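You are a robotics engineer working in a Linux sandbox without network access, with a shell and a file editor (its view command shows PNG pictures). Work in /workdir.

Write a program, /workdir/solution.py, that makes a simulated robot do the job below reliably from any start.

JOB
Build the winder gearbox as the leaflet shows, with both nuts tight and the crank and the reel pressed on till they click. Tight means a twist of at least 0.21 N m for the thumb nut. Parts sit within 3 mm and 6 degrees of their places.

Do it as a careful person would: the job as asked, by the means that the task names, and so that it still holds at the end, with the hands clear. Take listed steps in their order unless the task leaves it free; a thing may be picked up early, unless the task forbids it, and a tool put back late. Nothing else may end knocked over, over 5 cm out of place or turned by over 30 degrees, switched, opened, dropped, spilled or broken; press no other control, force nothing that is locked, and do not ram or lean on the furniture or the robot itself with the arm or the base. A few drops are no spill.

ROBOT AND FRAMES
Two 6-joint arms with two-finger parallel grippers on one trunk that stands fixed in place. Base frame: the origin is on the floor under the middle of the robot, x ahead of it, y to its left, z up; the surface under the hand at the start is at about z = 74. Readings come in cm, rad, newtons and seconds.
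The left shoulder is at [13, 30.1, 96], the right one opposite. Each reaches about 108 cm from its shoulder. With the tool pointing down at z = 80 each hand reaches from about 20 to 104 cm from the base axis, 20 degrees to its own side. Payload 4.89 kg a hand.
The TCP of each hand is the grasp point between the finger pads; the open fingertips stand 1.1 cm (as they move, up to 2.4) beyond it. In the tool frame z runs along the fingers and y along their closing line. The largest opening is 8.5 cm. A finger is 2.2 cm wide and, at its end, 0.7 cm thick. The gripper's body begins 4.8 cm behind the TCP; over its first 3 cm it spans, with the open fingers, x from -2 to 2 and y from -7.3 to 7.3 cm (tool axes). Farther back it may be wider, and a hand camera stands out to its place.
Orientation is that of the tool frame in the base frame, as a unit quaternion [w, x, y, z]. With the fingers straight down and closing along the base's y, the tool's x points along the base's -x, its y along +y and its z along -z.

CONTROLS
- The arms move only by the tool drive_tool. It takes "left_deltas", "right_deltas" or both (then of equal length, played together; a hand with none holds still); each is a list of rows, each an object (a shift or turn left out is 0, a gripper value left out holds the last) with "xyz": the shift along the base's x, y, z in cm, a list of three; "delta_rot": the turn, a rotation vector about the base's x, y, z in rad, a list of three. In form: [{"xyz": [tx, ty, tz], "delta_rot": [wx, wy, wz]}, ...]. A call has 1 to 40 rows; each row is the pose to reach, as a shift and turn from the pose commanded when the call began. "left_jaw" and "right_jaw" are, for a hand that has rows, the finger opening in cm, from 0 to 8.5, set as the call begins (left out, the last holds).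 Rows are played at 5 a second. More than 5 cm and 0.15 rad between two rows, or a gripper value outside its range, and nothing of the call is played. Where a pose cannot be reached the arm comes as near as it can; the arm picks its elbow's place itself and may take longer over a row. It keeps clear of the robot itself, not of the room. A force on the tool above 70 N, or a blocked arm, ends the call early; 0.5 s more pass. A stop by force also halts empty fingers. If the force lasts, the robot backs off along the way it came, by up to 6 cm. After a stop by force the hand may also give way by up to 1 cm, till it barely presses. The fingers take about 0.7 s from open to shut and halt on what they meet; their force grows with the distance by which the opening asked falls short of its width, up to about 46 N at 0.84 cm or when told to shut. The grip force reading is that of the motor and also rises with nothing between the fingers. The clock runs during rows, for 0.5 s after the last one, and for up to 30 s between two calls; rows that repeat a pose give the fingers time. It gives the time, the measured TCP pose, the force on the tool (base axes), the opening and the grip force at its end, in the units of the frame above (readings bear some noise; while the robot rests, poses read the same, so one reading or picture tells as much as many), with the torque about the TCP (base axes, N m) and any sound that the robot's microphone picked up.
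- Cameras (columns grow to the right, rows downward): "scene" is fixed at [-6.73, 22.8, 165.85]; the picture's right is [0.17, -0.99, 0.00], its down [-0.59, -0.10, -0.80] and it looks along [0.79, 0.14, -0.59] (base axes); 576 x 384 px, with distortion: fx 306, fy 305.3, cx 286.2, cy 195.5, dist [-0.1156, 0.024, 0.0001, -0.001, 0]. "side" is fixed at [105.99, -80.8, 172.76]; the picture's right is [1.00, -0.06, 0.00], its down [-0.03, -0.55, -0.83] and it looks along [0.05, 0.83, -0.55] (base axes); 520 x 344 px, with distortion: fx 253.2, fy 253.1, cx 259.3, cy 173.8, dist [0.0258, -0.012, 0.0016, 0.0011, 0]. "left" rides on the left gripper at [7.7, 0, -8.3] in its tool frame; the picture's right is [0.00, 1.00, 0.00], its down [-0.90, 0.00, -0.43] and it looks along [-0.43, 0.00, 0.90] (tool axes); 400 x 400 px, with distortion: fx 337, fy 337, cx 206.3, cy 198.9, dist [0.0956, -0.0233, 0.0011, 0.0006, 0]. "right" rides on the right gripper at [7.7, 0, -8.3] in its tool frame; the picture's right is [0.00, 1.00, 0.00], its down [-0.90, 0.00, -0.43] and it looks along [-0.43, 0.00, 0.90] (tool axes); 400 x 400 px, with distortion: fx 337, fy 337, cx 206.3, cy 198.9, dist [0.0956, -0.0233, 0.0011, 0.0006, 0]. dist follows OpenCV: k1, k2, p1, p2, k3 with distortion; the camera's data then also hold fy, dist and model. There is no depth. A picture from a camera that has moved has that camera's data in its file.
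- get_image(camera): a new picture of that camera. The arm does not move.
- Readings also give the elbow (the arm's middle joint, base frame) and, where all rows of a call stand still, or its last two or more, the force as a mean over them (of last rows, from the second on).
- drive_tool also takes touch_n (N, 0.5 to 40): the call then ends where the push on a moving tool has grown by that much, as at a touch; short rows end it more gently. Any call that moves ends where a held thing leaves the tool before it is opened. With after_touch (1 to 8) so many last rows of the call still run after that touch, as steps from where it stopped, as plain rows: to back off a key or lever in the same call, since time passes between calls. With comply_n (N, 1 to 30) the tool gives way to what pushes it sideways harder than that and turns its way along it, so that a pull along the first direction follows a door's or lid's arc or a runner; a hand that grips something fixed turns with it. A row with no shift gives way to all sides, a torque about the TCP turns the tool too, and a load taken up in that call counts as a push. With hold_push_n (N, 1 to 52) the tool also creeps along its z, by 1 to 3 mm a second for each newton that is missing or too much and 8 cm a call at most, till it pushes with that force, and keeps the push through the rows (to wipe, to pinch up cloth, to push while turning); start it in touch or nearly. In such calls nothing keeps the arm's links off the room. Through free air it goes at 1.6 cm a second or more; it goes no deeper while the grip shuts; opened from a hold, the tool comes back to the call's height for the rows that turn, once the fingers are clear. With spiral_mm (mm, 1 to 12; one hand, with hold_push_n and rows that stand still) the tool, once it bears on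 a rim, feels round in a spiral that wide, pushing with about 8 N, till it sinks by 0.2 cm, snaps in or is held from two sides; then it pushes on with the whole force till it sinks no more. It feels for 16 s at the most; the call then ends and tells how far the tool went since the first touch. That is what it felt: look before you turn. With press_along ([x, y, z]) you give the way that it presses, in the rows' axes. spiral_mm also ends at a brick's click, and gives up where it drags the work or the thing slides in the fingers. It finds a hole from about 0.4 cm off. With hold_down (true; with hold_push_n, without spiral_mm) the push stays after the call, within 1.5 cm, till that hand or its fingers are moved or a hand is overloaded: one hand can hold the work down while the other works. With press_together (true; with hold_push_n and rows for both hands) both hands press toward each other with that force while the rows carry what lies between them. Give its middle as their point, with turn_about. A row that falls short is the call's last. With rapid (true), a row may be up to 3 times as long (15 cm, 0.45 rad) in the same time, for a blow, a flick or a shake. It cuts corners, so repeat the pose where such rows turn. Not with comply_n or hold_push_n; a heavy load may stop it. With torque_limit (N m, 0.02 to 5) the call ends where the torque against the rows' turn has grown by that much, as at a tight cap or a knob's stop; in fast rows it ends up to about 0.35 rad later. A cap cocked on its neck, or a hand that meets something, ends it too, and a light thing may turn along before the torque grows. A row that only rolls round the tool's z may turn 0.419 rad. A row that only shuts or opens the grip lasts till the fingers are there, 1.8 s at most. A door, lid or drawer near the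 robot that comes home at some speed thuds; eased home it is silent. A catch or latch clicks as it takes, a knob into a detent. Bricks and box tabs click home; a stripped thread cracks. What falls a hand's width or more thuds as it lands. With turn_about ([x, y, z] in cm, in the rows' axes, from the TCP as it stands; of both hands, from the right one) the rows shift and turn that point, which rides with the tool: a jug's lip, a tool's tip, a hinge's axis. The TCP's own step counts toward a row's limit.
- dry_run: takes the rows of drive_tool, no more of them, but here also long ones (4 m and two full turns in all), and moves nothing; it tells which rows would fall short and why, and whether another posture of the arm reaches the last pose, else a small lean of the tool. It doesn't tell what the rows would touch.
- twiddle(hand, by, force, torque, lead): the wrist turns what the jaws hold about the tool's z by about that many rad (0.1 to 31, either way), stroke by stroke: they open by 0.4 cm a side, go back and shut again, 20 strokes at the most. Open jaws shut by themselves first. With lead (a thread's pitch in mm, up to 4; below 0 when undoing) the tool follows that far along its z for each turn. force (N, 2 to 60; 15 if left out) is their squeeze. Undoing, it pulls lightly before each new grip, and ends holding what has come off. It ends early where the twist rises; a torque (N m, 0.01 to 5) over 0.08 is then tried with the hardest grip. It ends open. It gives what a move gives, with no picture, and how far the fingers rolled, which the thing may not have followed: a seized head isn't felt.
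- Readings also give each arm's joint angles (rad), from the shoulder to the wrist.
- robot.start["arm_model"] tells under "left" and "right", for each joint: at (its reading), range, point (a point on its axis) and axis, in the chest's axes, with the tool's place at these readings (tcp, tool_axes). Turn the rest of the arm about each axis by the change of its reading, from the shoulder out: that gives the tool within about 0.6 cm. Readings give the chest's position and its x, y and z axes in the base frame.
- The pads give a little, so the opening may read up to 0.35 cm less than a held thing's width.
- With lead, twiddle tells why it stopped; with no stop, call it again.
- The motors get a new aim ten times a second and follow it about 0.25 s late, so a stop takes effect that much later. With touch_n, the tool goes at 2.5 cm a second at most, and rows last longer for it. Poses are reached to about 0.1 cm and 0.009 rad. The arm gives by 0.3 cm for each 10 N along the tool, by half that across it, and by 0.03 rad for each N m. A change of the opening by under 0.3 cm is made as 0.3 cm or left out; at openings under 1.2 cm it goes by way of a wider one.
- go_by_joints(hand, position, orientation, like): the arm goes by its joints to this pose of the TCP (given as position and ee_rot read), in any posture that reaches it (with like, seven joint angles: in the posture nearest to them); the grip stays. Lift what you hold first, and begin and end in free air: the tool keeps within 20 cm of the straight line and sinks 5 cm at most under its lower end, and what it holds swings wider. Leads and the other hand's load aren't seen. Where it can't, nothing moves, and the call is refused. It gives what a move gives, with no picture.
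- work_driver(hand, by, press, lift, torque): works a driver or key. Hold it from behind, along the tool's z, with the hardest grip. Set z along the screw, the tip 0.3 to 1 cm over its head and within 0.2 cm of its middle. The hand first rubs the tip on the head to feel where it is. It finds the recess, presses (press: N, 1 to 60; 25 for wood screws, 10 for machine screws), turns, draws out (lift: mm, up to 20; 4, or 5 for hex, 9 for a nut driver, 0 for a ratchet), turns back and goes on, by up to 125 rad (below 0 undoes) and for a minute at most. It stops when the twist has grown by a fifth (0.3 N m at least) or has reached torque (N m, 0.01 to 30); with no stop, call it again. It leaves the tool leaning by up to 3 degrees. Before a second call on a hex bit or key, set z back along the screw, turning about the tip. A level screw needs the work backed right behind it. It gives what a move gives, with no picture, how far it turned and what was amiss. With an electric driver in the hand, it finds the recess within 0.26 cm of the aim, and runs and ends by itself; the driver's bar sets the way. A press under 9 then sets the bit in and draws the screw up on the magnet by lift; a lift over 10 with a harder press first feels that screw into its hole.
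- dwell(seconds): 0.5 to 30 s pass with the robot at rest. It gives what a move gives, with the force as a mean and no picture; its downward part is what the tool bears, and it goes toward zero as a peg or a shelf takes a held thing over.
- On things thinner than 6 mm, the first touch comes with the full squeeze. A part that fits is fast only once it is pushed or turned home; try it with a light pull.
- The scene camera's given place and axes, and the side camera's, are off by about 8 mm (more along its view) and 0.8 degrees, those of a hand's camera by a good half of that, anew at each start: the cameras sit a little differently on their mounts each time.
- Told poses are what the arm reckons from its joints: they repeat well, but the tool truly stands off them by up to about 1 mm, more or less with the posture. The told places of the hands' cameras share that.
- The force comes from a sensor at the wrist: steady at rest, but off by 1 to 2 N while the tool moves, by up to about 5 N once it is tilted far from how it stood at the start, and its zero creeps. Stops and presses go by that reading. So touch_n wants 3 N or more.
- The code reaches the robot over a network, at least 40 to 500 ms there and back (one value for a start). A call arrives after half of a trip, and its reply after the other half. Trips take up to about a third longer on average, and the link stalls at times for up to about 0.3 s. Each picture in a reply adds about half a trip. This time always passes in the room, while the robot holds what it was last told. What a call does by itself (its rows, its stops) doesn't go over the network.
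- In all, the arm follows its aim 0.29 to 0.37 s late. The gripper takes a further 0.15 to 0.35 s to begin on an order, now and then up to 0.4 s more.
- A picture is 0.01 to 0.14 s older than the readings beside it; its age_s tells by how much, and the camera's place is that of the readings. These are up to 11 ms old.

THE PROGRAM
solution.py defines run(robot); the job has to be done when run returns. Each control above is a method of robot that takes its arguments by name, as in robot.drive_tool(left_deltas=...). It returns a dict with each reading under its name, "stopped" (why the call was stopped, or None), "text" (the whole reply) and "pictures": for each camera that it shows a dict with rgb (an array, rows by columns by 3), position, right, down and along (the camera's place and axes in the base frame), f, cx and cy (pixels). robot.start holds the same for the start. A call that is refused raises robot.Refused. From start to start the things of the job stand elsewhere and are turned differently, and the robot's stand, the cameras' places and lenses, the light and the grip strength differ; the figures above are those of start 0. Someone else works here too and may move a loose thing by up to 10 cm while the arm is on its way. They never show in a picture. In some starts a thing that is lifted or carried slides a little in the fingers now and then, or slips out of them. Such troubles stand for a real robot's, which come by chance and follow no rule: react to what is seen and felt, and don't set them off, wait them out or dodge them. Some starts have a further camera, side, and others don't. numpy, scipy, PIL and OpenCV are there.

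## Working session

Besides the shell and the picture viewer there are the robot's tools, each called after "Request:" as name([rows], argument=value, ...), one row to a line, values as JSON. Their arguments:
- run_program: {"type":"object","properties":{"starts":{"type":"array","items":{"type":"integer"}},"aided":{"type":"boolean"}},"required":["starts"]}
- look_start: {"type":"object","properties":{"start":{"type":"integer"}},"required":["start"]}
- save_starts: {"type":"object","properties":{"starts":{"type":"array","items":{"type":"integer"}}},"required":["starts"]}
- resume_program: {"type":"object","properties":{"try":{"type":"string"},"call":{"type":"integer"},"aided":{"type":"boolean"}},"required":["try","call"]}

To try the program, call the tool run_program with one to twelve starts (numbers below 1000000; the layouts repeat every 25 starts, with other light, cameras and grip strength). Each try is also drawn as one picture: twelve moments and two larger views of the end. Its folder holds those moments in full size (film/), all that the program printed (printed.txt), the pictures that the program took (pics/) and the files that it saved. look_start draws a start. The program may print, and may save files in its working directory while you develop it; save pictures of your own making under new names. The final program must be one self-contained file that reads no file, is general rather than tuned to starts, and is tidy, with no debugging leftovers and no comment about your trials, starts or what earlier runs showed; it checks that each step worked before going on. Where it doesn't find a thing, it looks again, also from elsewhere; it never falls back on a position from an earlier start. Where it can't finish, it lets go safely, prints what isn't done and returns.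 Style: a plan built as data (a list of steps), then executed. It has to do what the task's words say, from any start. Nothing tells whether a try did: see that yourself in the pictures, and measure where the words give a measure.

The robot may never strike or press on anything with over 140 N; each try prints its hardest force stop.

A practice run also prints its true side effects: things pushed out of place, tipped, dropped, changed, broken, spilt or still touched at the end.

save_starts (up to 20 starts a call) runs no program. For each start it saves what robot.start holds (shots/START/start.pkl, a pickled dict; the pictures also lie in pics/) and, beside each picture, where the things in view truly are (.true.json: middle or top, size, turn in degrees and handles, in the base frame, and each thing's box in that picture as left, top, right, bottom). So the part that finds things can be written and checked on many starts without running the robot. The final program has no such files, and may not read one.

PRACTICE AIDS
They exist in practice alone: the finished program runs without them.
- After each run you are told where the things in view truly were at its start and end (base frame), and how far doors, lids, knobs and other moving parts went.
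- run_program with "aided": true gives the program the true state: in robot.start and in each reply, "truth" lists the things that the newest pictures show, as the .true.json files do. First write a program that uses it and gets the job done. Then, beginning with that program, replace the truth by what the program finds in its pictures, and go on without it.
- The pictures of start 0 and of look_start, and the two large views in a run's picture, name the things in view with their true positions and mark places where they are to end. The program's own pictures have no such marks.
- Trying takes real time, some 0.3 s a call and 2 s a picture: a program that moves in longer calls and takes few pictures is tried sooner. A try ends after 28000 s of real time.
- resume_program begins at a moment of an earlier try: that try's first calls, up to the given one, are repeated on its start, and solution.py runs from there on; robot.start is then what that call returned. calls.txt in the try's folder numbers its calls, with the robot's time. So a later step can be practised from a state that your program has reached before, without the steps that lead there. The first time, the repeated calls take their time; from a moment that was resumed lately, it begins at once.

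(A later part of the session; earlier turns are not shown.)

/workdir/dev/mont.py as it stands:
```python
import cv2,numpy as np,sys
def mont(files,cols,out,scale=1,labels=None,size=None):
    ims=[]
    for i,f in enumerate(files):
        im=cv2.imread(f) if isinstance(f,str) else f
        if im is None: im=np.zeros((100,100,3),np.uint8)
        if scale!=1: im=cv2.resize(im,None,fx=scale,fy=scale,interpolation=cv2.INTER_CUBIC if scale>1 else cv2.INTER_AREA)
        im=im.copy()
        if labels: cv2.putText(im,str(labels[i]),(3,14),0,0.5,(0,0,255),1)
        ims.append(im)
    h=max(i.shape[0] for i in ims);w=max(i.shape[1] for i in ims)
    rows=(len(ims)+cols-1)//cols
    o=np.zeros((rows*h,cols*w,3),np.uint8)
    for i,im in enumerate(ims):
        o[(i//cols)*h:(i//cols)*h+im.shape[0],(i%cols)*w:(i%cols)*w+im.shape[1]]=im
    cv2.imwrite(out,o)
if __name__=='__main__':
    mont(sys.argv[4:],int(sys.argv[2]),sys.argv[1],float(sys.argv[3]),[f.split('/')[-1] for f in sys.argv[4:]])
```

```bash
cd /workdir; python3 -c "
import sys;sys.path.insert(0,'dev')
from mont import *
mont([f'shots/{i}/pics/000_{c}.png' for i in range(10) for c in ('left','right')],5,'dev/a.png',labels=[f'{i}{c}' for i in range(10) for c in 'LR'],scale=0.9)
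import json,glob,pickle
for i in range(25):
    th={}
    for f in glob.glob(f'shots/{i}/pics/*.true.json'):
        for t in json.load(open(f))['things']:
            th[(t['name'],tuple(t['centre']))]=t
    d=pickle.load(open(f'shots/{i}/start.pkl','rb'))
    c=[t for k,t in th.items() if k[0]=='acrylic cover'][0]
    b=[t for k,t in th.items() if k[0]=='gearbox base']
    print(i,c['centre'],c['yaw'],[(x['centre'],x['yaw']) for x in b],d['left_position'],d['right_position'],d['left_ee_rot'],list(d['pictures']),d['pictures']['scene']['position'],d['pictures']['left']['f'],d['pictures']['left']['rgb'].shape, d['chest position'])
"; ls runs/003_start1/pics
```

```text
0 [81.0, 27.9, 76.5] -135.0 [] [38.44, 45.52, 99.75] [56.01, 0.8, 109.34] [-0.001, 0.0, 1.0, -0.001] ['scene', 'right', 'left', 'side'] [ -6.73  22.8  165.85] 337.0 (400, 400, 3) [0.01, -0.0, 96.0]
1 [81.0, 20.9, 76.5] -135.0 [([72.5, 29.3, 78.6], -135.0)] [44.42, 55.39, 99.76] [55.97, 3.04, 103.62] [0.0, 0.001, 1.0, 0.0] ['scene', 'right', 'left', 'side'] [  72.2  -114.3   165.53] 337.0 (400, 400, 3) [-0.01, -0.0, 96.03]
2 [72.0, -42.5, 76.5] -180.0 [] [56.06, -0.54, 103.22] [48.86, -53.75, 106.94] [0.0, -0.001, 1.0, 0.0] ['scene', 'right', 'left', 'side'] [   3.35 -109.77  172.  ] 337.0 (400, 400, 3) [0.0, 0.01, 96.0]
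3 [81.0, 20.9, 76.5] -135.0 [] [60.93, 52.61, 105.14] [55.76, -4.89, 107.78] [0.0, 0.0, 1.0, 0.0] ['scene', 'right', 'left', 'side'] [  81.71 -117.86  178.75] 337.0 (400, 400, 3) [-0.0, -0.01, 96.0]
4 [81.0, 20.9, 76.5] -135.0 [] [41.67, 49.48, 105.03] [47.11, 5.35, 107.84] [0.0, 0.0, 1.0, 0.0] ['scene', 'right', 'left', 'side'] [ 21.14 -89.36 135.53] 337.0 (400, 400, 3) [0.01, 0.01, 95.97]
5 [81.0, 20.9, 76.5] -135.0 [] [46.96, 44.33, 104.92] [56.03, 1.21, 106.26] [0.001, 0.001, 1.0, 0.0] ['scene', 'right', 'left', 'side'] [-30.06  82.69 136.91] 337.0 (400, 400, 3) [0.01, 0.01, 95.99]
6 [81.0, 20.9, 76.5] -135.0 [] [48.1, 40.54, 106.3] [56.01, -0.83, 103.1] [0.0, 0.0, 1.0, 0.0] ['scene', 'right', 'left', 'side'] [ 63.19 -75.22 146.07] 337.0 (400, 400, 3) [-0.01, 0.0, 95.99]
7 [81.0, 20.9, 76.5] -135.0 [] [44.88, 46.51, 99.25] [47.45, -0.89, 109.87] [-0.001, 0.0, 1.0, 0.0] ['scene', 'right', 'left', 'side'] [ -0.34   2.68 149.85] 337.0 (400, 400, 3) [0.01, 0.0, 96.02]
8 [84.5, 17.3, 76.5] -135.0 [] [47.43, 44.1, 101.43] [55.79, -5.37, 108.39] [0.0, -0.001, 1.0, 0.0] ['scene', 'right', 'left', 'side'] [  34.68 -147.88  150.57] 337.0 (400, 400, 3) [0.0, -0.0, 96.01]
9 [77.4, 31.5, 76.5] -135.0 [([68.9, 40.0, 78.6], -135.0)] [44.7, 64.16, 102.75] [46.81, 7.49, 101.08] [0.0, 0.0, 1.0, 0.0] ['scene', 'right', 'left', 'side'] [ 58.45 -59.88 162.86] 337.0 (400, 400, 3) [-0.01, -0.02, 95.98]
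10 [81.0, 20.9, 76.5] -135.0 [] [37.9, 48.0, 101.8] [56.02, -0.67, 103.37] [0.0, 0.0, 1.0, 0.0] ['scene', 'right', 'left', 'side'] [ 68.66 -81.75 135.  ] 337.0 (400, 400, 3) [-0.01, -0.0, 96.01]
11 [81.0, 20.9, 76.5] -135.0 [] [52.03, 53.56, 104.75] [56.0, 0.59, 105.52] [0.0, 0.0, 1.0, 0.0] ['scene', 'right', 'left', 'side'] [ 47.79 -98.81 160.96] 337.0 (400, 400, 3) [0.0, -0.0, 96.0]
12 [72.0, -42.5, 76.5] -180.0 [] [55.89, 3.72, 109.17] [49.8, -48.36, 105.27] [0.0, 0.0, 1.0, -0.001] ['scene', 'right', 'left', 'side'] [ 46.99  89.58 125.31] 337.0 (400, 400, 3) [0.01, -0.01, 96.01]
13 [81.0, 20.9, 76.5] -135.0 [] [43.95, 52.12, 102.69] [55.97, -2.5, 105.84] [0.0, -0.001, 1.0, -0.001] ['scene', 'right', 'left', 'side'] [-38.14 -20.02 143.55] 337.0 (400, 400, 3) [-0.02, 0.01, 96.01]
14 [81.0, 20.9, 76.5] -135.0 [] [49.94, 46.63, 108.94] [56.06, -0.87, 105.52] [-0.001, 0.001, 1.0, 0.0] ['scene', 'right', 'left', 'side'] [ -0.46   3.   149.85] 337.0 (400, 400, 3) [-0.01, 0.02, 96.0]
15 [81.0, 20.9, 76.5] -135.0 [] [48.69, 45.02, 107.2] [56.02, -1.01, 105.19] [-0.001, 0.0, 1.0, 0.0] ['scene', 'right', 'left', 'side'] [  4.44  -5.34 166.64] 337.0 (400, 400, 3) [-0.01, 0.02, 95.99]
16 [77.4, 31.5, 76.5] -135.0 [] [47.88, 52.04, 108.66] [55.86, 4.41, 103.54] [0.0, 0.0, 1.0, 0.0] ['scene', 'right', 'left', 'side'] [-36.67 103.11 128.72] 337.0 (400, 400, 3) [0.02, -0.02, 96.0]
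17 [81.0, 20.9, 76.5] -135.0 [] [54.87, 48.86, 108.12] [56.01, 0.85, 109.57] [0.0, 0.0, 1.0, 0.0] ['scene', 'right', 'left', 'side'] [  7.19 -69.74 151.75] 337.0 (400, 400, 3) [-0.0, -0.01, 95.99]
18 [81.0, 20.9, 76.5] -135.0 [] [43.13, 51.4, 108.77] [55.84, 4.75, 105.55] [0.0, 0.0, 1.0, 0.0] ['scene', 'right', 'left', 'side'] [ 17.99 -40.54 128.1 ] 337.0 (400, 400, 3) [0.01, -0.0, 96.01]
19 [84.5, 24.4, 76.5] -135.0 [] [44.75, 44.19, 101.61] [55.77, 5.0, 103.01] [0.0, 0.0, 1.0, 0.0] ['scene', 'right', 'left', 'side'] [  73.14 -107.25  179.08] 337.0 (400, 400, 3) [0.0, 0.01, 96.0]
20 [81.0, 20.9, 76.5] -135.0 [] [44.32, 41.08, 104.0] [56.01, 1.34, 108.81] [0.0, 0.001, 1.0, 0.0] ['scene', 'right', 'left', 'side'] [  52.57 -110.98  135.33] 337.0 (400, 400, 3) [-0.01, 0.03, 95.99]
21 [77.4, 31.5, 76.5] -135.0 [] [48.84, 51.9, 103.5] [56.08, 0.15, 101.96] [0.0, 0.0, 1.0, -0.001] ['scene', 'right', 'left', 'side'] [ 19.99 -23.84 161.77] 337.0 (400, 400, 3) [-0.01, 0.01, 96.0]
22 [81.0, 20.9, 76.5] -135.0 [] [55.74, 51.64, 106.3] [55.98, -1.32, 103.38] [0.0, 0.0, 1.0, 0.0] ['scene', 'right', 'left', 'side'] [ 75.37 -75.94 155.19] 337.0 (400, 400, 3) [-0.02, -0.01, 95.99]
23 [81.0, 20.9, 76.5] -135.0 [] [57.68, 56.04, 110.04] [56.03, -0.54, 103.18] [0.0, 0.0, 1.0, -0.001] ['scene', 'right', 'left', 'side'] [-84.54   9.89 179.3 ] 337.0 (400, 400, 3) [0.01, 0.01, 95.99]
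24 [72.0, -42.5, 76.5] -180.0 [] [56.07, -0.84, 106.96] [55.79, -52.6, 105.04] [0.0, 0.0, 1.0, 0.0] ['scene', 'right', 'left', 'side'] [ 19.45 117.67 138.12] 337.0 (400, 400, 3) [-0.0, 0.01, 96.01]
000_left.json
000_left.png
000_right.json
000_right.png
000_scene.json
000_scene.png
000_side.json
000_side.png
```

View /workdir/dev/a.png

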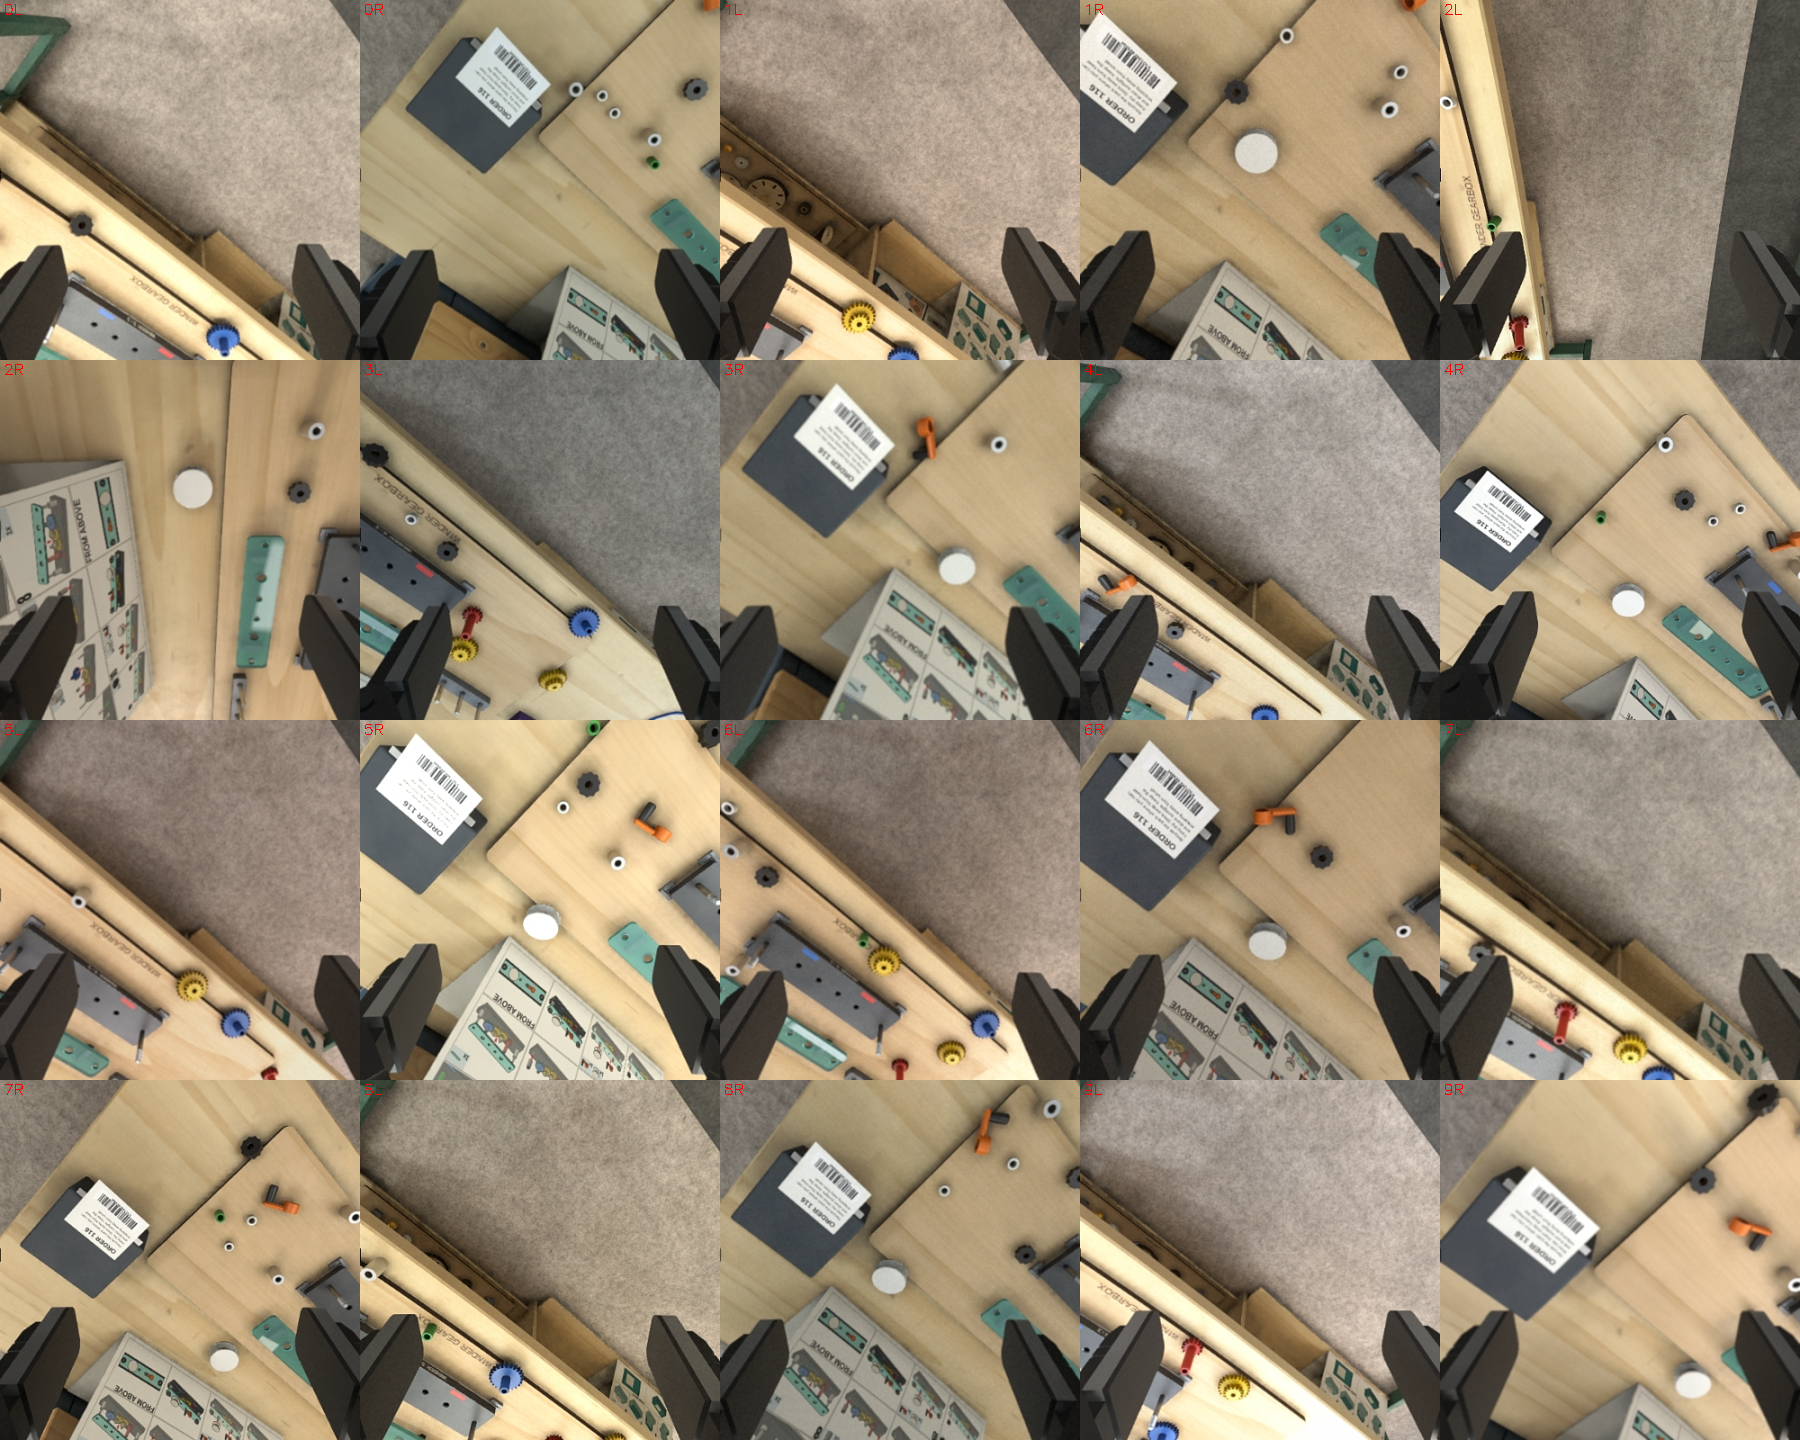

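```bash
cd /workdir; cat > dev/lib0.py <<'E'
import numpy as np, cv2, pickle, time
from scipy.spatial.transform import Rotation as Rot
def quat2R(q): return Rot.from_quat([q[1],q[2],q[3],q[0]]).as_matrix()
def R2quat(R):
    q=Rot.from_matrix(R).as_quat(); return [float(q[3]),float(q[0]),float(q[1]),float(q[2])]
def unit(v): v=np.asarray(v,float); return v/np.linalg.norm(v)
def rv(v): return Rot.from_rotvec(v).as_matrix()
DOWN=np.array([[-1,0,0],[0,1,0],[0,0,-1.]])
def Rz(a): return rv([0,0,a])
CAMP=np.array([7.7,0,-8.3]); CAMA=unit([-0.43,0,0.903])
def look_pose(target,dist,along,xdir):
    "tool pose so that camera looks along `along` at target from dist; picture down roughly xdir"
    a=unit(along); d=unit(np.asarray(xdir)-a*np.dot(a,xdir)); r=np.cross(d,a)
    Ct=np.array([[0,1,0],[-0.903,0,-0.43],[-0.43,0,0.903]]).T
    R=np.array([r,d,a]).T@Ct.T
    R=Rot.from_matrix(R).as_matrix()
    return np.asarray(target)-a*dist-R@CAMP,R
class Bot:
    def __init__(s,robot):
        s.r=robot; s.last=robot.start; s.n=0; s.log=[]
    def pose(s,h): return np.array(s.last[h+'_position']),quat2R(s.last[h+'_ee_rot'])
    def move(s,h,p,R=None,jaw=None,step=4.0,rot=0.14,hold=1,**kw):
        p0,R0=s.pose(h)
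        if R is None: R=R0
        d=np.asarray(p,float)-p0; w=Rot.from_matrix(R@R0.T).as_rotvec()
        n=max(1,int(np.ceil(max(np.linalg.norm(d)/step,np.linalg.norm(w)/rot))))
        if n>38:
            s.move(h,p0+d/2,rv(w/2)@R0,jaw,step,rot,0,**kw); return s.move(h,p,R,jaw,step,rot,hold,**kw)
        rows=[{'xyz':list(d*k/n),'delta_rot':list(w*k/n)} for k in list(range(1,n+1))+[n]*hold]
        a={h+'_deltas':rows}
        if jaw is not None: a[h+'_jaw']=jaw
        s.last=s.r.drive_tool(**a,**kw); return s.last
    def pic(s,c,name=None):
        o=s.r.get_image(camera=c); p=o['pictures'][c]
        s.log.append((name,c,p,{k:v for k,v in o.items() if k!='pictures'}))
        return p
    def save(s,f='log.pkl'): pickle.dump(s.log,open(f,'wb'))
E
cat > dev/ex1.py <<'E'
def run(robot):
    b=Bot(robot)
    print(robot.start.get('truth'))
    u=unit([1,1,0]); v=unit([1,-1,0])
    c=np.array([81,27.9,76.5])
    # leaflet
    for h,tgt,dist in [('right',c+v*22+[0,0,14]-u*3,40)]:
        p,R=look_pose(tgt,dist,v*0.75+[0,0,-0.66],v)
        p,R=look_pose(tgt,dist,v*0.75+[0,0,-0.66],[0,0,1])
        print(p)
        o=b.move(h,p,R); print(o['text']); print(o.keys(), o['pictures'].keys())
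        b.pic(h)
    b.save()
E
cat dev/lib0.py dev/ex1.py > solution.py
```

```text
(no output)
```

Request:
run_program(starts=[0], aided=true)

```text
start 0: the program ran to its end; ended at 2 s after 2 calls; force stops 0; side effects: none; picture: runs/004_start0/film.png
truly, at the start (base frame, cm): crank gear middle [81.2, 56.6, 77.5], turned 162.0 degrees; short spacer middle [57.5, 10.5, 75.5], turned -35.0 degrees; long spacer middle [64.8, 16.8, 76.0], turned 104.0 degrees; double gear middle [87.9, 47.6, 76.0], turned -70.0 degrees; double gear middle [100.2, 58.7, 75.7], turned -79.0 degrees; reel gear middle [73.3, 51.1, 76.5], turned -157.0 degrees; short spacer middle [55.2, 8.6, 75.5], turned -20.0 degrees; metal pillar middle [60.7, 15.7, 76.5], turned -59.0 degrees; metal pillar middle [54.2, 4.9, 75.5], turned 18.0 degrees; acrylic cover middle [81.0, 27.9, 76.5], turned -135.0 degrees; thumb nut middle [52.9, 32.2, 75.2], turned 38.0 degrees; thumb nut middle [54.5, 20.6, 75.7], turned 120.0 degrees; crank middle [45.3, 22.0, 75.9], turned 105.0 degrees; take-up reel middle [89.2, 25.8, 75.8], turned 49.0 degrees; address label middle [52.5, -3.7, 81.5], turned -135.0 degrees; label feeder middle [55.9, -7.1, 77.7], turned -135.0 degrees
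truly, at the end (base frame, cm): crank gear middle [81.2, 56.6, 77.5], turned 162.0 degrees; double gear middle [87.9, 47.6, 76.0], turned -70.0 degrees; double gear middle [100.2, 58.7, 75.7], turned -79.0 degrees; reel gear middle [73.3, 51.1, 76.5], turned -157.0 degrees; metal pillar middle [60.7, 15.7, 76.5], turned -59.0 degrees; metal pillar middle [54.2, 4.9, 75.5], turned 18.0 degrees; acrylic cover middle [81.0, 27.9, 76.5], turned -135.0 degrees; thumb nut middle [52.9, 32.2, 75.2], turned 38.0 degrees; thumb nut middle [54.5, 20.6, 75.7], turned 120.0 degrees; crank middle [45.3, 22.0, 75.9], turned 105.0 degrees; take-up reel middle [89.2, 25.8, 75.8], turned 49.0 degrees; address label middle [52.5, -3.7, 81.5], turned -135.0 degrees; gearbox base middle [72.5, 36.4, 78.6], turned -135.0 degrees; label feeder middle [55.9, -7.1, 77.7], turned -135.0 degrees; gearbox kit board middle [75.3, 33.6, 75.1], turned -135.0 degrees
1.8, 3.1], 'yaw': 18.0, 'tilt': 0, 'foot_top_z': [74.0, 77.1]}, {'name': 'acrylic cover', 'centre': [81.0, 27.9, 76.5], 'size': [25.0, 5.2, 0.6], 'yaw': -135.0, 'tilt': 0, 'foot_top_z': [76.2, 76.8]}, {'name': 'thumb nut', 'centre': [52.9, 32.2, 75.2], 'size': [2.8, 2.8, 1.5], 'yaw': 38.0, 'tilt': 50, 'foot_top_z': [73.5, 76.9]}, {'name': 'thumb nut', 'centre': [54.5, 20.6, 75.7], 'size': [2.8, 2.8, 1.5], 'yaw': 120.0, 'tilt': 0, 'foot_top_z': [75.0, 76.5]}, {'name': 'crank', 'centre': [45.3, 22.0, 75.9], 'size': [5.0, 2.2, 3.0], 'yaw': 105.0, 'tilt': 86, 'foot_top_z': [74.2, 77.6]}, {'name': 'take-up reel', 'centre': [89.2, 25.8, 75.8], 'size': [5.2, 5.2, 2.2], 'yaw': 49.0, 'tilt': 16, 'foot_top_z': [73.9, 77.6]}, {'name': 'address label', 'centre': [52.5, -3.7, 81.5], 'size': [8.0, 7.0, 0.0], 'yaw': -135.0, 'tilt': 0, 'foot_top_z':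 [81.5, 81.6]}, {'name': 'label feeder', 'centre': [55.9, -7.1, 77.7], 'size': [12.0, 11.8, 7.5], 'yaw': -135.0, 'tilt': 0, 'foot_top_z': [74.0, 81.5]}]
[ 80.51748944  24.13986988 112.32763669]
time: 2.2
left_position: [38.44, 45.51, 99.75]
left_ee_rot: [0.0, 0.0, 1.0, -0.001]
left_contact_force: [0.1, 0.4, -0.1]
left_torque: [-0.06, 0.01, 0.0]
left_gripper_width: 8.51
left_gripper_force: 0.0
left_joint angles: [-0.532, -0.436, 0.0, 2.281, 1.841, 1.571, -0.532]
left_elbow: [-9.09, 32.31, 134.51]
right_position: [69.72, 13.83, 110.97]
right_ee_rot: [0.108, 0.215, 0.97, -0.043]
right_contact_force: [-1.4, -0.4, 0.1]
right_torque: [0.02, -0.19, 0.01]
right_gripper_width: 8.51
right_gripper_force: 0.1
right_joint angles: [0.623, 1.073, 0.0, 0.037, 1.19, 1.791, 1.052]
right_elbow: [35.9, -19.61, 116.3]
right hand out of reach, approached as far as the arm can: row 6 (row 6: joint 3 at its end (1 is at the shoulder); short by 3.7 cm and 0.087 rad)
right joints allow a turn about the tool's z of: [1.92, -4.014]
chest position: [0.01, -0.0, 96.0]
chest axes: [[1.0, 0.0001, 0.0001], [-0.0001, 1.0, 0.0], [-0.0001, 0.0, 1.0]]
dict_keys(['stopped', 'text', 'time', 'left_position', 'left_ee_rot', 'left_contact_force', 'left_torque', 'left_gripper_width', 'left_gripper_force', 'left_joint angles', 'left_elbow', 'right_position', 'right_ee_rot', 'right_contact_force', 'right_torque', 'right_gripper_width', 'right_gripper_force', 'right_joint angles', 'right_elbow', 'right hand out of reach, approached as far as the arm can', "right joints allow a turn about the tool's z of", 'chest position', 'chest axes', 'truth', 'pictures']) dict_keys([])
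```

```bash
cd /workdir; ls -R runs/004_start0; cat runs/004_start0/calls.txt
```

```text
runs/004_start0:
calls.txt
film
film.png
log.pkl
pics
printed.txt
solution.py

runs/004_start0/film:
00_0s.png
01_0s.png
02_0s.png
03_0s.png
04_0s.png
05_0s.png
06_2s.png
07_2s.png
08_2s.png
09_2s.png
10_2s.png
11_2s.png

runs/004_start0/pics:
000_left.json
000_left.png
000_right.json
000_right.png
000_scene.json
000_scene.png
000_side.json
000_side.png
002_right.json
002_right.png
1 2.2 s drive_tool
2 2.3 s get_image
```

View /workdir/runs/004_start0/film.png

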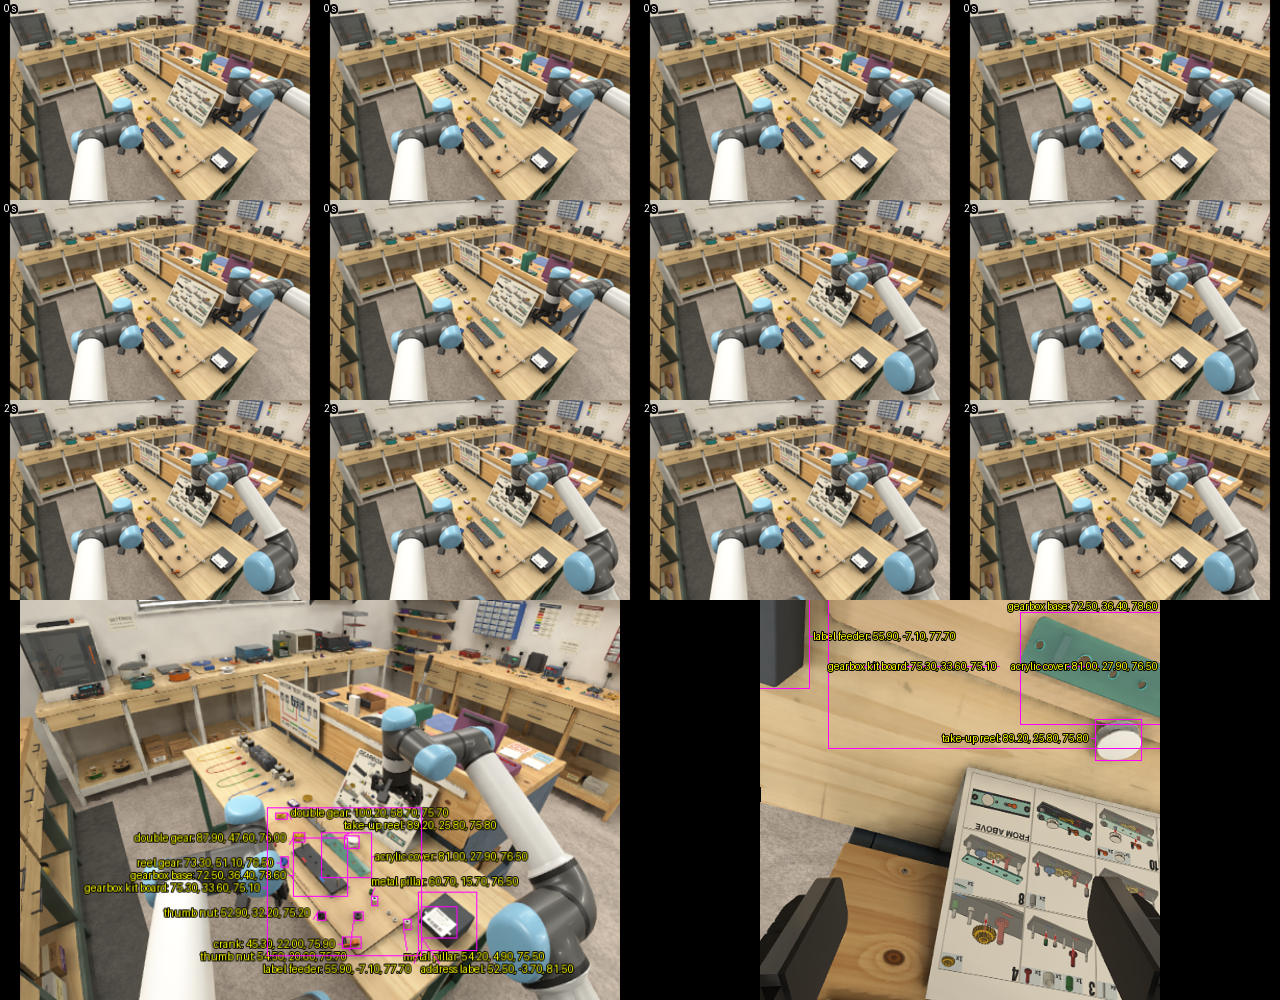

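```bash
cd /workdir; cat >> dev/lib0.py <<'E'
def camK(p): return np.array([[p['f'],0,p['cx']],[0,p.get('fy',p['f']),p['cy']],[0,0,1.]]),np.array(p.get('dist',[0,0,0,0,0]),float)
def camR(p): return Rot.from_matrix(np.array([p['right'],p['down'],p['along']]).T).as_matrix()
def ray(p,uv):
    K,D=camK(p); n=cv2.undistortPoints(np.array(uv,float).reshape(-1,1,2),K,D).reshape(-1,2)
    return np.c_[n,np.ones(len(n))]@camR(p).T
def onz(p,uv,z):
    d=ray(p,uv); o=np.array(p['position']); return o+d*((z-o[2])/d[:,2:3])
def proj(p,X):
    K,D=camK(p); Y=(np.array(X,float).reshape(-1,3)-p['position'])@camR(p)
    return cv2.projectPoints(Y,np.zeros(3),np.zeros(3),K,D)[0].reshape(-1,2)
E
python3 -c "
exec(open('dev/lib0.py').read())
import json
p=json.load(open('runs/004_start0/pics/002_right.json'))
print(onz(p,[[207,168],[400,213]],74))
p=json.load(open('shots/0/pics/000_scene.json'))
print(onz(p,[[364,247],[301,202]],74))
X=onz(p,[[364,247],[301,202]],74)
for h in (20,25,30):
  for b in (8,12,16,20): print(h,b,proj(p,X+np.array([b*.707,-b*.707,h])).round().tolist())
"; python3 dev/mont.py dev/a.png 1 3 shots/0/pics/000_scene.png
```

```text
[[ 86.48644328   4.40267358  74.        ]
 [106.98189954  29.07147591  74.        ]]
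[[ 85.59474942   5.86647585  74.        ]
 [111.54740879  35.69451241  74.        ]]
20 8 [[386.0, 202.0], [316.0, 162.0]]
20 12 [[393.0, 199.0], [322.0, 160.0]]
20 16 [[399.0, 195.0], [329.0, 157.0]]
20 20 [[405.0, 192.0], [335.0, 155.0]]
25 8 [[389.0, 192.0], [316.0, 152.0]]
25 12 [[395.0, 188.0], [323.0, 150.0]]
25 16 [[402.0, 185.0], [330.0, 148.0]]
25 20 [[408.0, 182.0], [336.0, 146.0]]
30 8 [[391.0, 181.0], [317.0, 143.0]]
30 12 [[398.0, 177.0], [324.0, 140.0]]
30 16 [[404.0, 174.0], [330.0, 138.0]]
30 20 [[411.0, 171.0], [337.0, 136.0]]
```

View /workdir/dev/a.png

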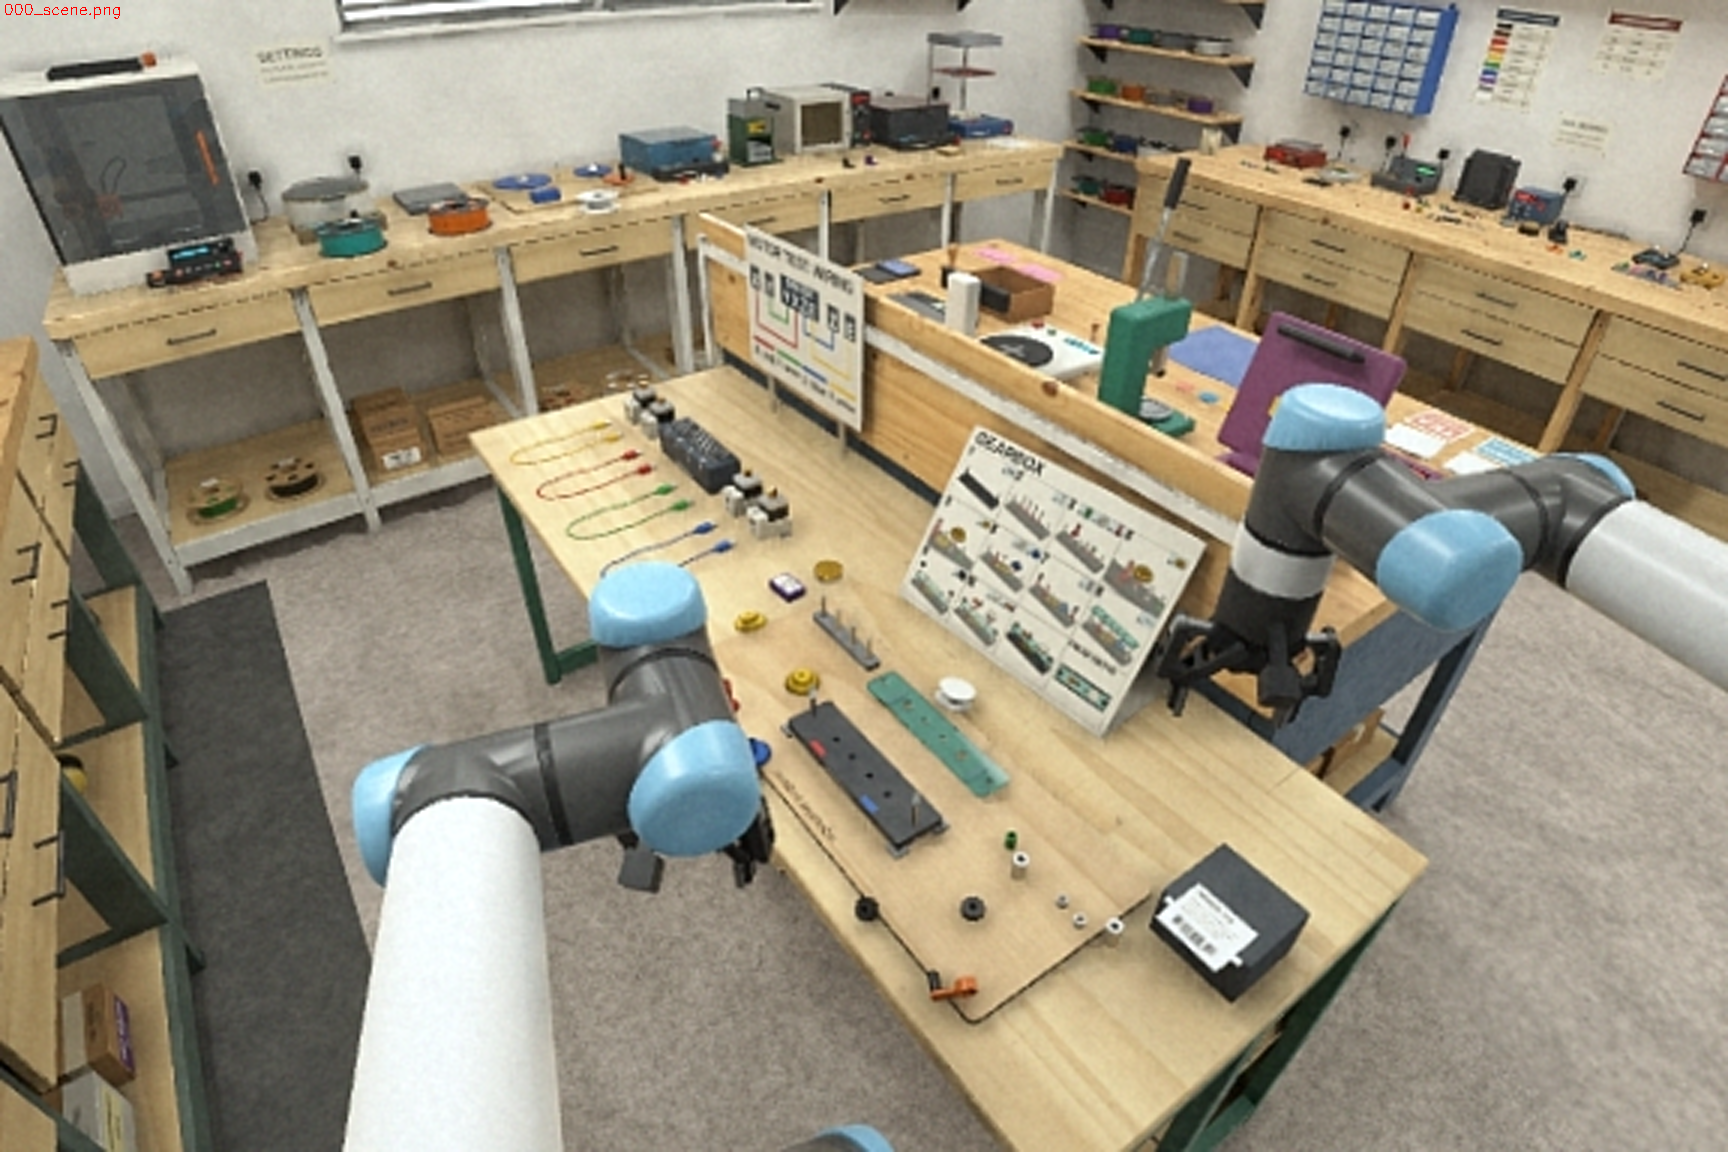

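```bash
cd /workdir; cat > dev/ex1.py <<'E'
def run(robot):
    b=Bot(robot)
    u=unit([1,1,0]); v=unit([1,-1,0]); z=np.array([0,0,1.])
    c=np.array([81,27.9,76.5])
    br=np.array([86.3,4.6,74]); up=unit(15*v+28*z); n=unit(-28*v+15*z)
    b.move('right',[40,-30,105])
    b.move('left',[55,40,105])
    h='left'
    for a,t,dist in [(20,16,40),(30,24,19),(20,24,19),(10,24,19),(5,17,19),(15,17,19),(25,17,19),(35,17,19),(35,8,20),(25,8,20),(15,8,20),(5,8,20)]:
        al=unit(-n-0.25*z) if t<20 else -n
        p,R=look_pose(br+u*a+up*t,dist,al,z)
        o=b.move(h,p,R); print(p,o['left_position'],o['stopped'],[k for k in o if 'reach' in k])
        b.pic(h)
    b.move(h,[70,35,100],DOWN)
    for tgt in [[72.5,36.4,76],[81,27.9,76],[92,40,76],[87.9,47.6,76],[77,54,76],[57,12,75],[50,26,75]]:
        p,R=look_pose(tgt,24,v*0.43+[0,0,-0.9],v)
        o=b.move(h,p,R); print(p,o['left_position'],o['stopped'],[k for k in o if 'reach' in k])
        b.pic(h)
        print([ (t['name'],t['centre'],t['size']) for t in b.log[-1][3]['truth']])
    b.save()
E
cat dev/lib0.py dev/ex1.py > solution.py
```

```text
(no output)
```

Request:
run_program(starts=[0], aided=true)

```text
start 0: the program ran to its end; ended at 45 s after 41 calls; force stops 0; side effects: none; picture: runs/005_start0/film.png
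truly, at the start (base frame, cm): crank gear middle [81.2, 56.6, 77.5], turned 162.0 degrees; short spacer middle [57.5, 10.5, 75.5], turned -35.0 degrees; long spacer middle [64.8, 16.8, 76.0], turned 104.0 degrees; double gear middle [87.9, 47.6, 76.0], turned -70.0 degrees; double gear middle [100.2, 58.7, 75.7], turned -79.0 degrees; reel gear middle [73.3, 51.1, 76.5], turned -157.0 degrees; short spacer middle [55.2, 8.6, 75.5], turned -20.0 degrees; metal pillar middle [60.7, 15.7, 76.5], turned -59.0 degrees; metal pillar middle [54.2, 4.9, 75.5], turned 18.0 degrees; acrylic cover middle [81.0, 27.9, 76.5], turned -135.0 degrees; thumb nut middle [52.9, 32.2, 75.2], turned 38.0 degrees; thumb nut middle [54.5, 20.6, 75.7], turned 120.0 degrees; crank middle [45.3, 22.0, 75.9], turned 105.0 degrees; take-up reel middle [89.2, 25.8, 75.8], turned 49.0 degrees; address label middle [52.5, -3.7, 81.5], turned -135.0 degrees; label feeder middle [55.9, -7.1, 77.7], turned -135.0 degrees
truly, at the end (base frame, cm): crank gear middle [81.2, 56.6, 77.5], turned 162.0 degrees; short spacer middle [57.5, 10.5, 75.5], turned -35.0 degrees; long spacer middle [64.8, 16.8, 76.0], turned 104.0 degrees; double gear middle [87.9, 47.6, 76.0], turned -70.0 degrees; double gear middle [100.2, 58.7, 75.7], turned -79.0 degrees; reel gear middle [73.3, 51.1, 76.5], turned -157.0 degrees; short spacer middle [55.2, 8.6, 75.5], turned -20.0 degrees; metal pillar middle [60.7, 15.7, 76.5], turned -59.0 degrees; metal pillar middle [54.2, 4.9, 75.5], turned 18.0 degrees; acrylic cover middle [81.0, 27.9, 76.5], turned -135.0 degrees; thumb nut middle [52.9, 32.2, 75.2], turned 38.0 degrees; thumb nut middle [54.5, 20.6, 75.7], turned 120.0 degrees; crank middle [45.3, 22.0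, 75.9], turned 105.0 degrees; gearbox base middle [72.5, 36.4, 78.6], turned -135.0 degrees; gearbox kit board middle [75.3, 33.6, 75.1], turned -135.0 degrees; address label middle [52.5, -3.7, 81.5], turned -135.0 degrees
2, 58.7, 75.7], [5.1, 5.1, 2.0]), ('reel gear', [73.3, 51.1, 76.5], [5.1, 5.1, 3.1]), ('short spacer', [55.2, 8.6, 75.5], [1.4, 1.4, 1.0]), ('metal pillar', [60.7, 15.7, 76.5], [1.8, 1.8, 3.1]), ('metal pillar', [54.2, 4.9, 75.5], [1.8, 1.8, 3.1]), ('acrylic cover', [81.0, 27.9, 76.5], [25.0, 5.2, 0.6]), ('thumb nut', [52.9, 32.2, 75.2], [2.8, 2.8, 1.5]), ('thumb nut', [54.5, 20.6, 75.7], [2.8, 2.8, 1.5]), ('crank', [45.3, 22.0, 75.9], [5.0, 2.2, 3.0]), ('take-up reel', [89.2, 25.8, 75.8], [5.2, 5.2, 2.2]), ('gearbox base', [72.5, 36.4, 78.6], [25.0, 7.0, 7.2]), ('gearbox kit board', [75.3, 33.6, 75.1], [68.0, 28.0, 2.2])]
[55.13628518 13.86371482 88.36525541] [55.17, 13.85, 88.36] None []
[('crank gear', [81.2, 56.6, 77.5], [3.2, 3.1, 5.1]), ('short spacer', [57.5, 10.5, 75.5], [1.4, 1.4, 1.0]), ('long spacer', [64.8, 16.8, 76.0], [1.4, 1.4, 2.0]), ('double gear', [87.9, 47.6, 76.0], [5.1, 5.1, 2.0]), ('double gear', [100.2, 58.7, 75.7], [5.1, 5.1, 2.0]), ('reel gear', [73.3, 51.1, 76.5], [5.1, 5.1, 3.1]), ('short spacer', [55.2, 8.6, 75.5], [1.4, 1.4, 1.0]), ('metal pillar', [60.7, 15.7, 76.5], [1.8, 1.8, 3.1]), ('metal pillar', [54.2, 4.9, 75.5], [1.8, 1.8, 3.1]), ('acrylic cover', [81.0, 27.9, 76.5], [25.0, 5.2, 0.6]), ('thumb nut', [52.9, 32.2, 75.2], [2.8, 2.8, 1.5]), ('thumb nut', [54.5, 20.6, 75.7], [2.8, 2.8, 1.5]), ('crank', [45.3, 22.0, 75.9], [5.0, 2.2, 3.0]), ('take-up reel', [89.2, 25.8, 75.8], [5.2, 5.2, 2.2]), ('address label', [52.5, -3.7, 81.5], [8.0, 7.0, 0.0]), ('label feeder', [55.9, -7.1, 77.7], [12.0, 11.8, 7.5])]
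[48.13628518 27.86371482 88.36525541] [48.14, 27.86, 88.37] None []
[('crank gear', [81.2, 56.6, 77.5], [3.2, 3.1, 5.1]), ('short spacer', [57.5, 10.5, 75.5], [1.4, 1.4, 1.0]), ('long spacer', [64.8, 16.8, 76.0], [1.4, 1.4, 2.0]), ('double gear', [87.9, 47.6, 76.0], [5.1, 5.1, 2.0]), ('double gear', [100.2, 58.7, 75.7], [5.1, 5.1, 2.0]), ('reel gear', [73.3, 51.1, 76.5], [5.1, 5.1, 3.1]), ('short spacer', [55.2, 8.6, 75.5], [1.4, 1.4, 1.0]), ('metal pillar', [60.7, 15.7, 76.5], [1.8, 1.8, 3.1]), ('metal pillar', [54.2, 4.9, 75.5], [1.8, 1.8, 3.1]), ('acrylic cover', [81.0, 27.9, 76.5], [25.0, 5.2, 0.6]), ('thumb nut', [52.9, 32.2, 75.2], [2.8, 2.8, 1.5]), ('thumb nut', [54.5, 20.6, 75.7], [2.8, 2.8, 1.5]), ('crank', [45.3, 22.0, 75.9], [5.0, 2.2, 3.0]), ('take-up reel', [89.2, 25.8, 75.8], [5.2, 5.2, 2.2]), ('gearbox base', [72.5, 36.4, 78.6], [25.0, 7.0, 7.2]), ('gearbox kit board', [75.3, 33.6, 75.1], [68.0, 28.0, 2.2])]
```

```bash
cd /workdir; python3 -c "
exec(open('dev/lib0.py').read())
import sys;sys.path.insert(0,'dev')
from mont import *
L=pickle.load(open('runs/005_start0/log.pkl','rb'))
ims=[l[2]['rgb'][::-1,::-1,::-1].copy() for l in L]
mont(ims[:6],3,'dev/a.png',1.6)
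mont(ims[6:12],3,'dev/b.png',1.6)
mont(ims[12:18],3,'dev/c.png',1.6)
"
```

```text
(no output)
```

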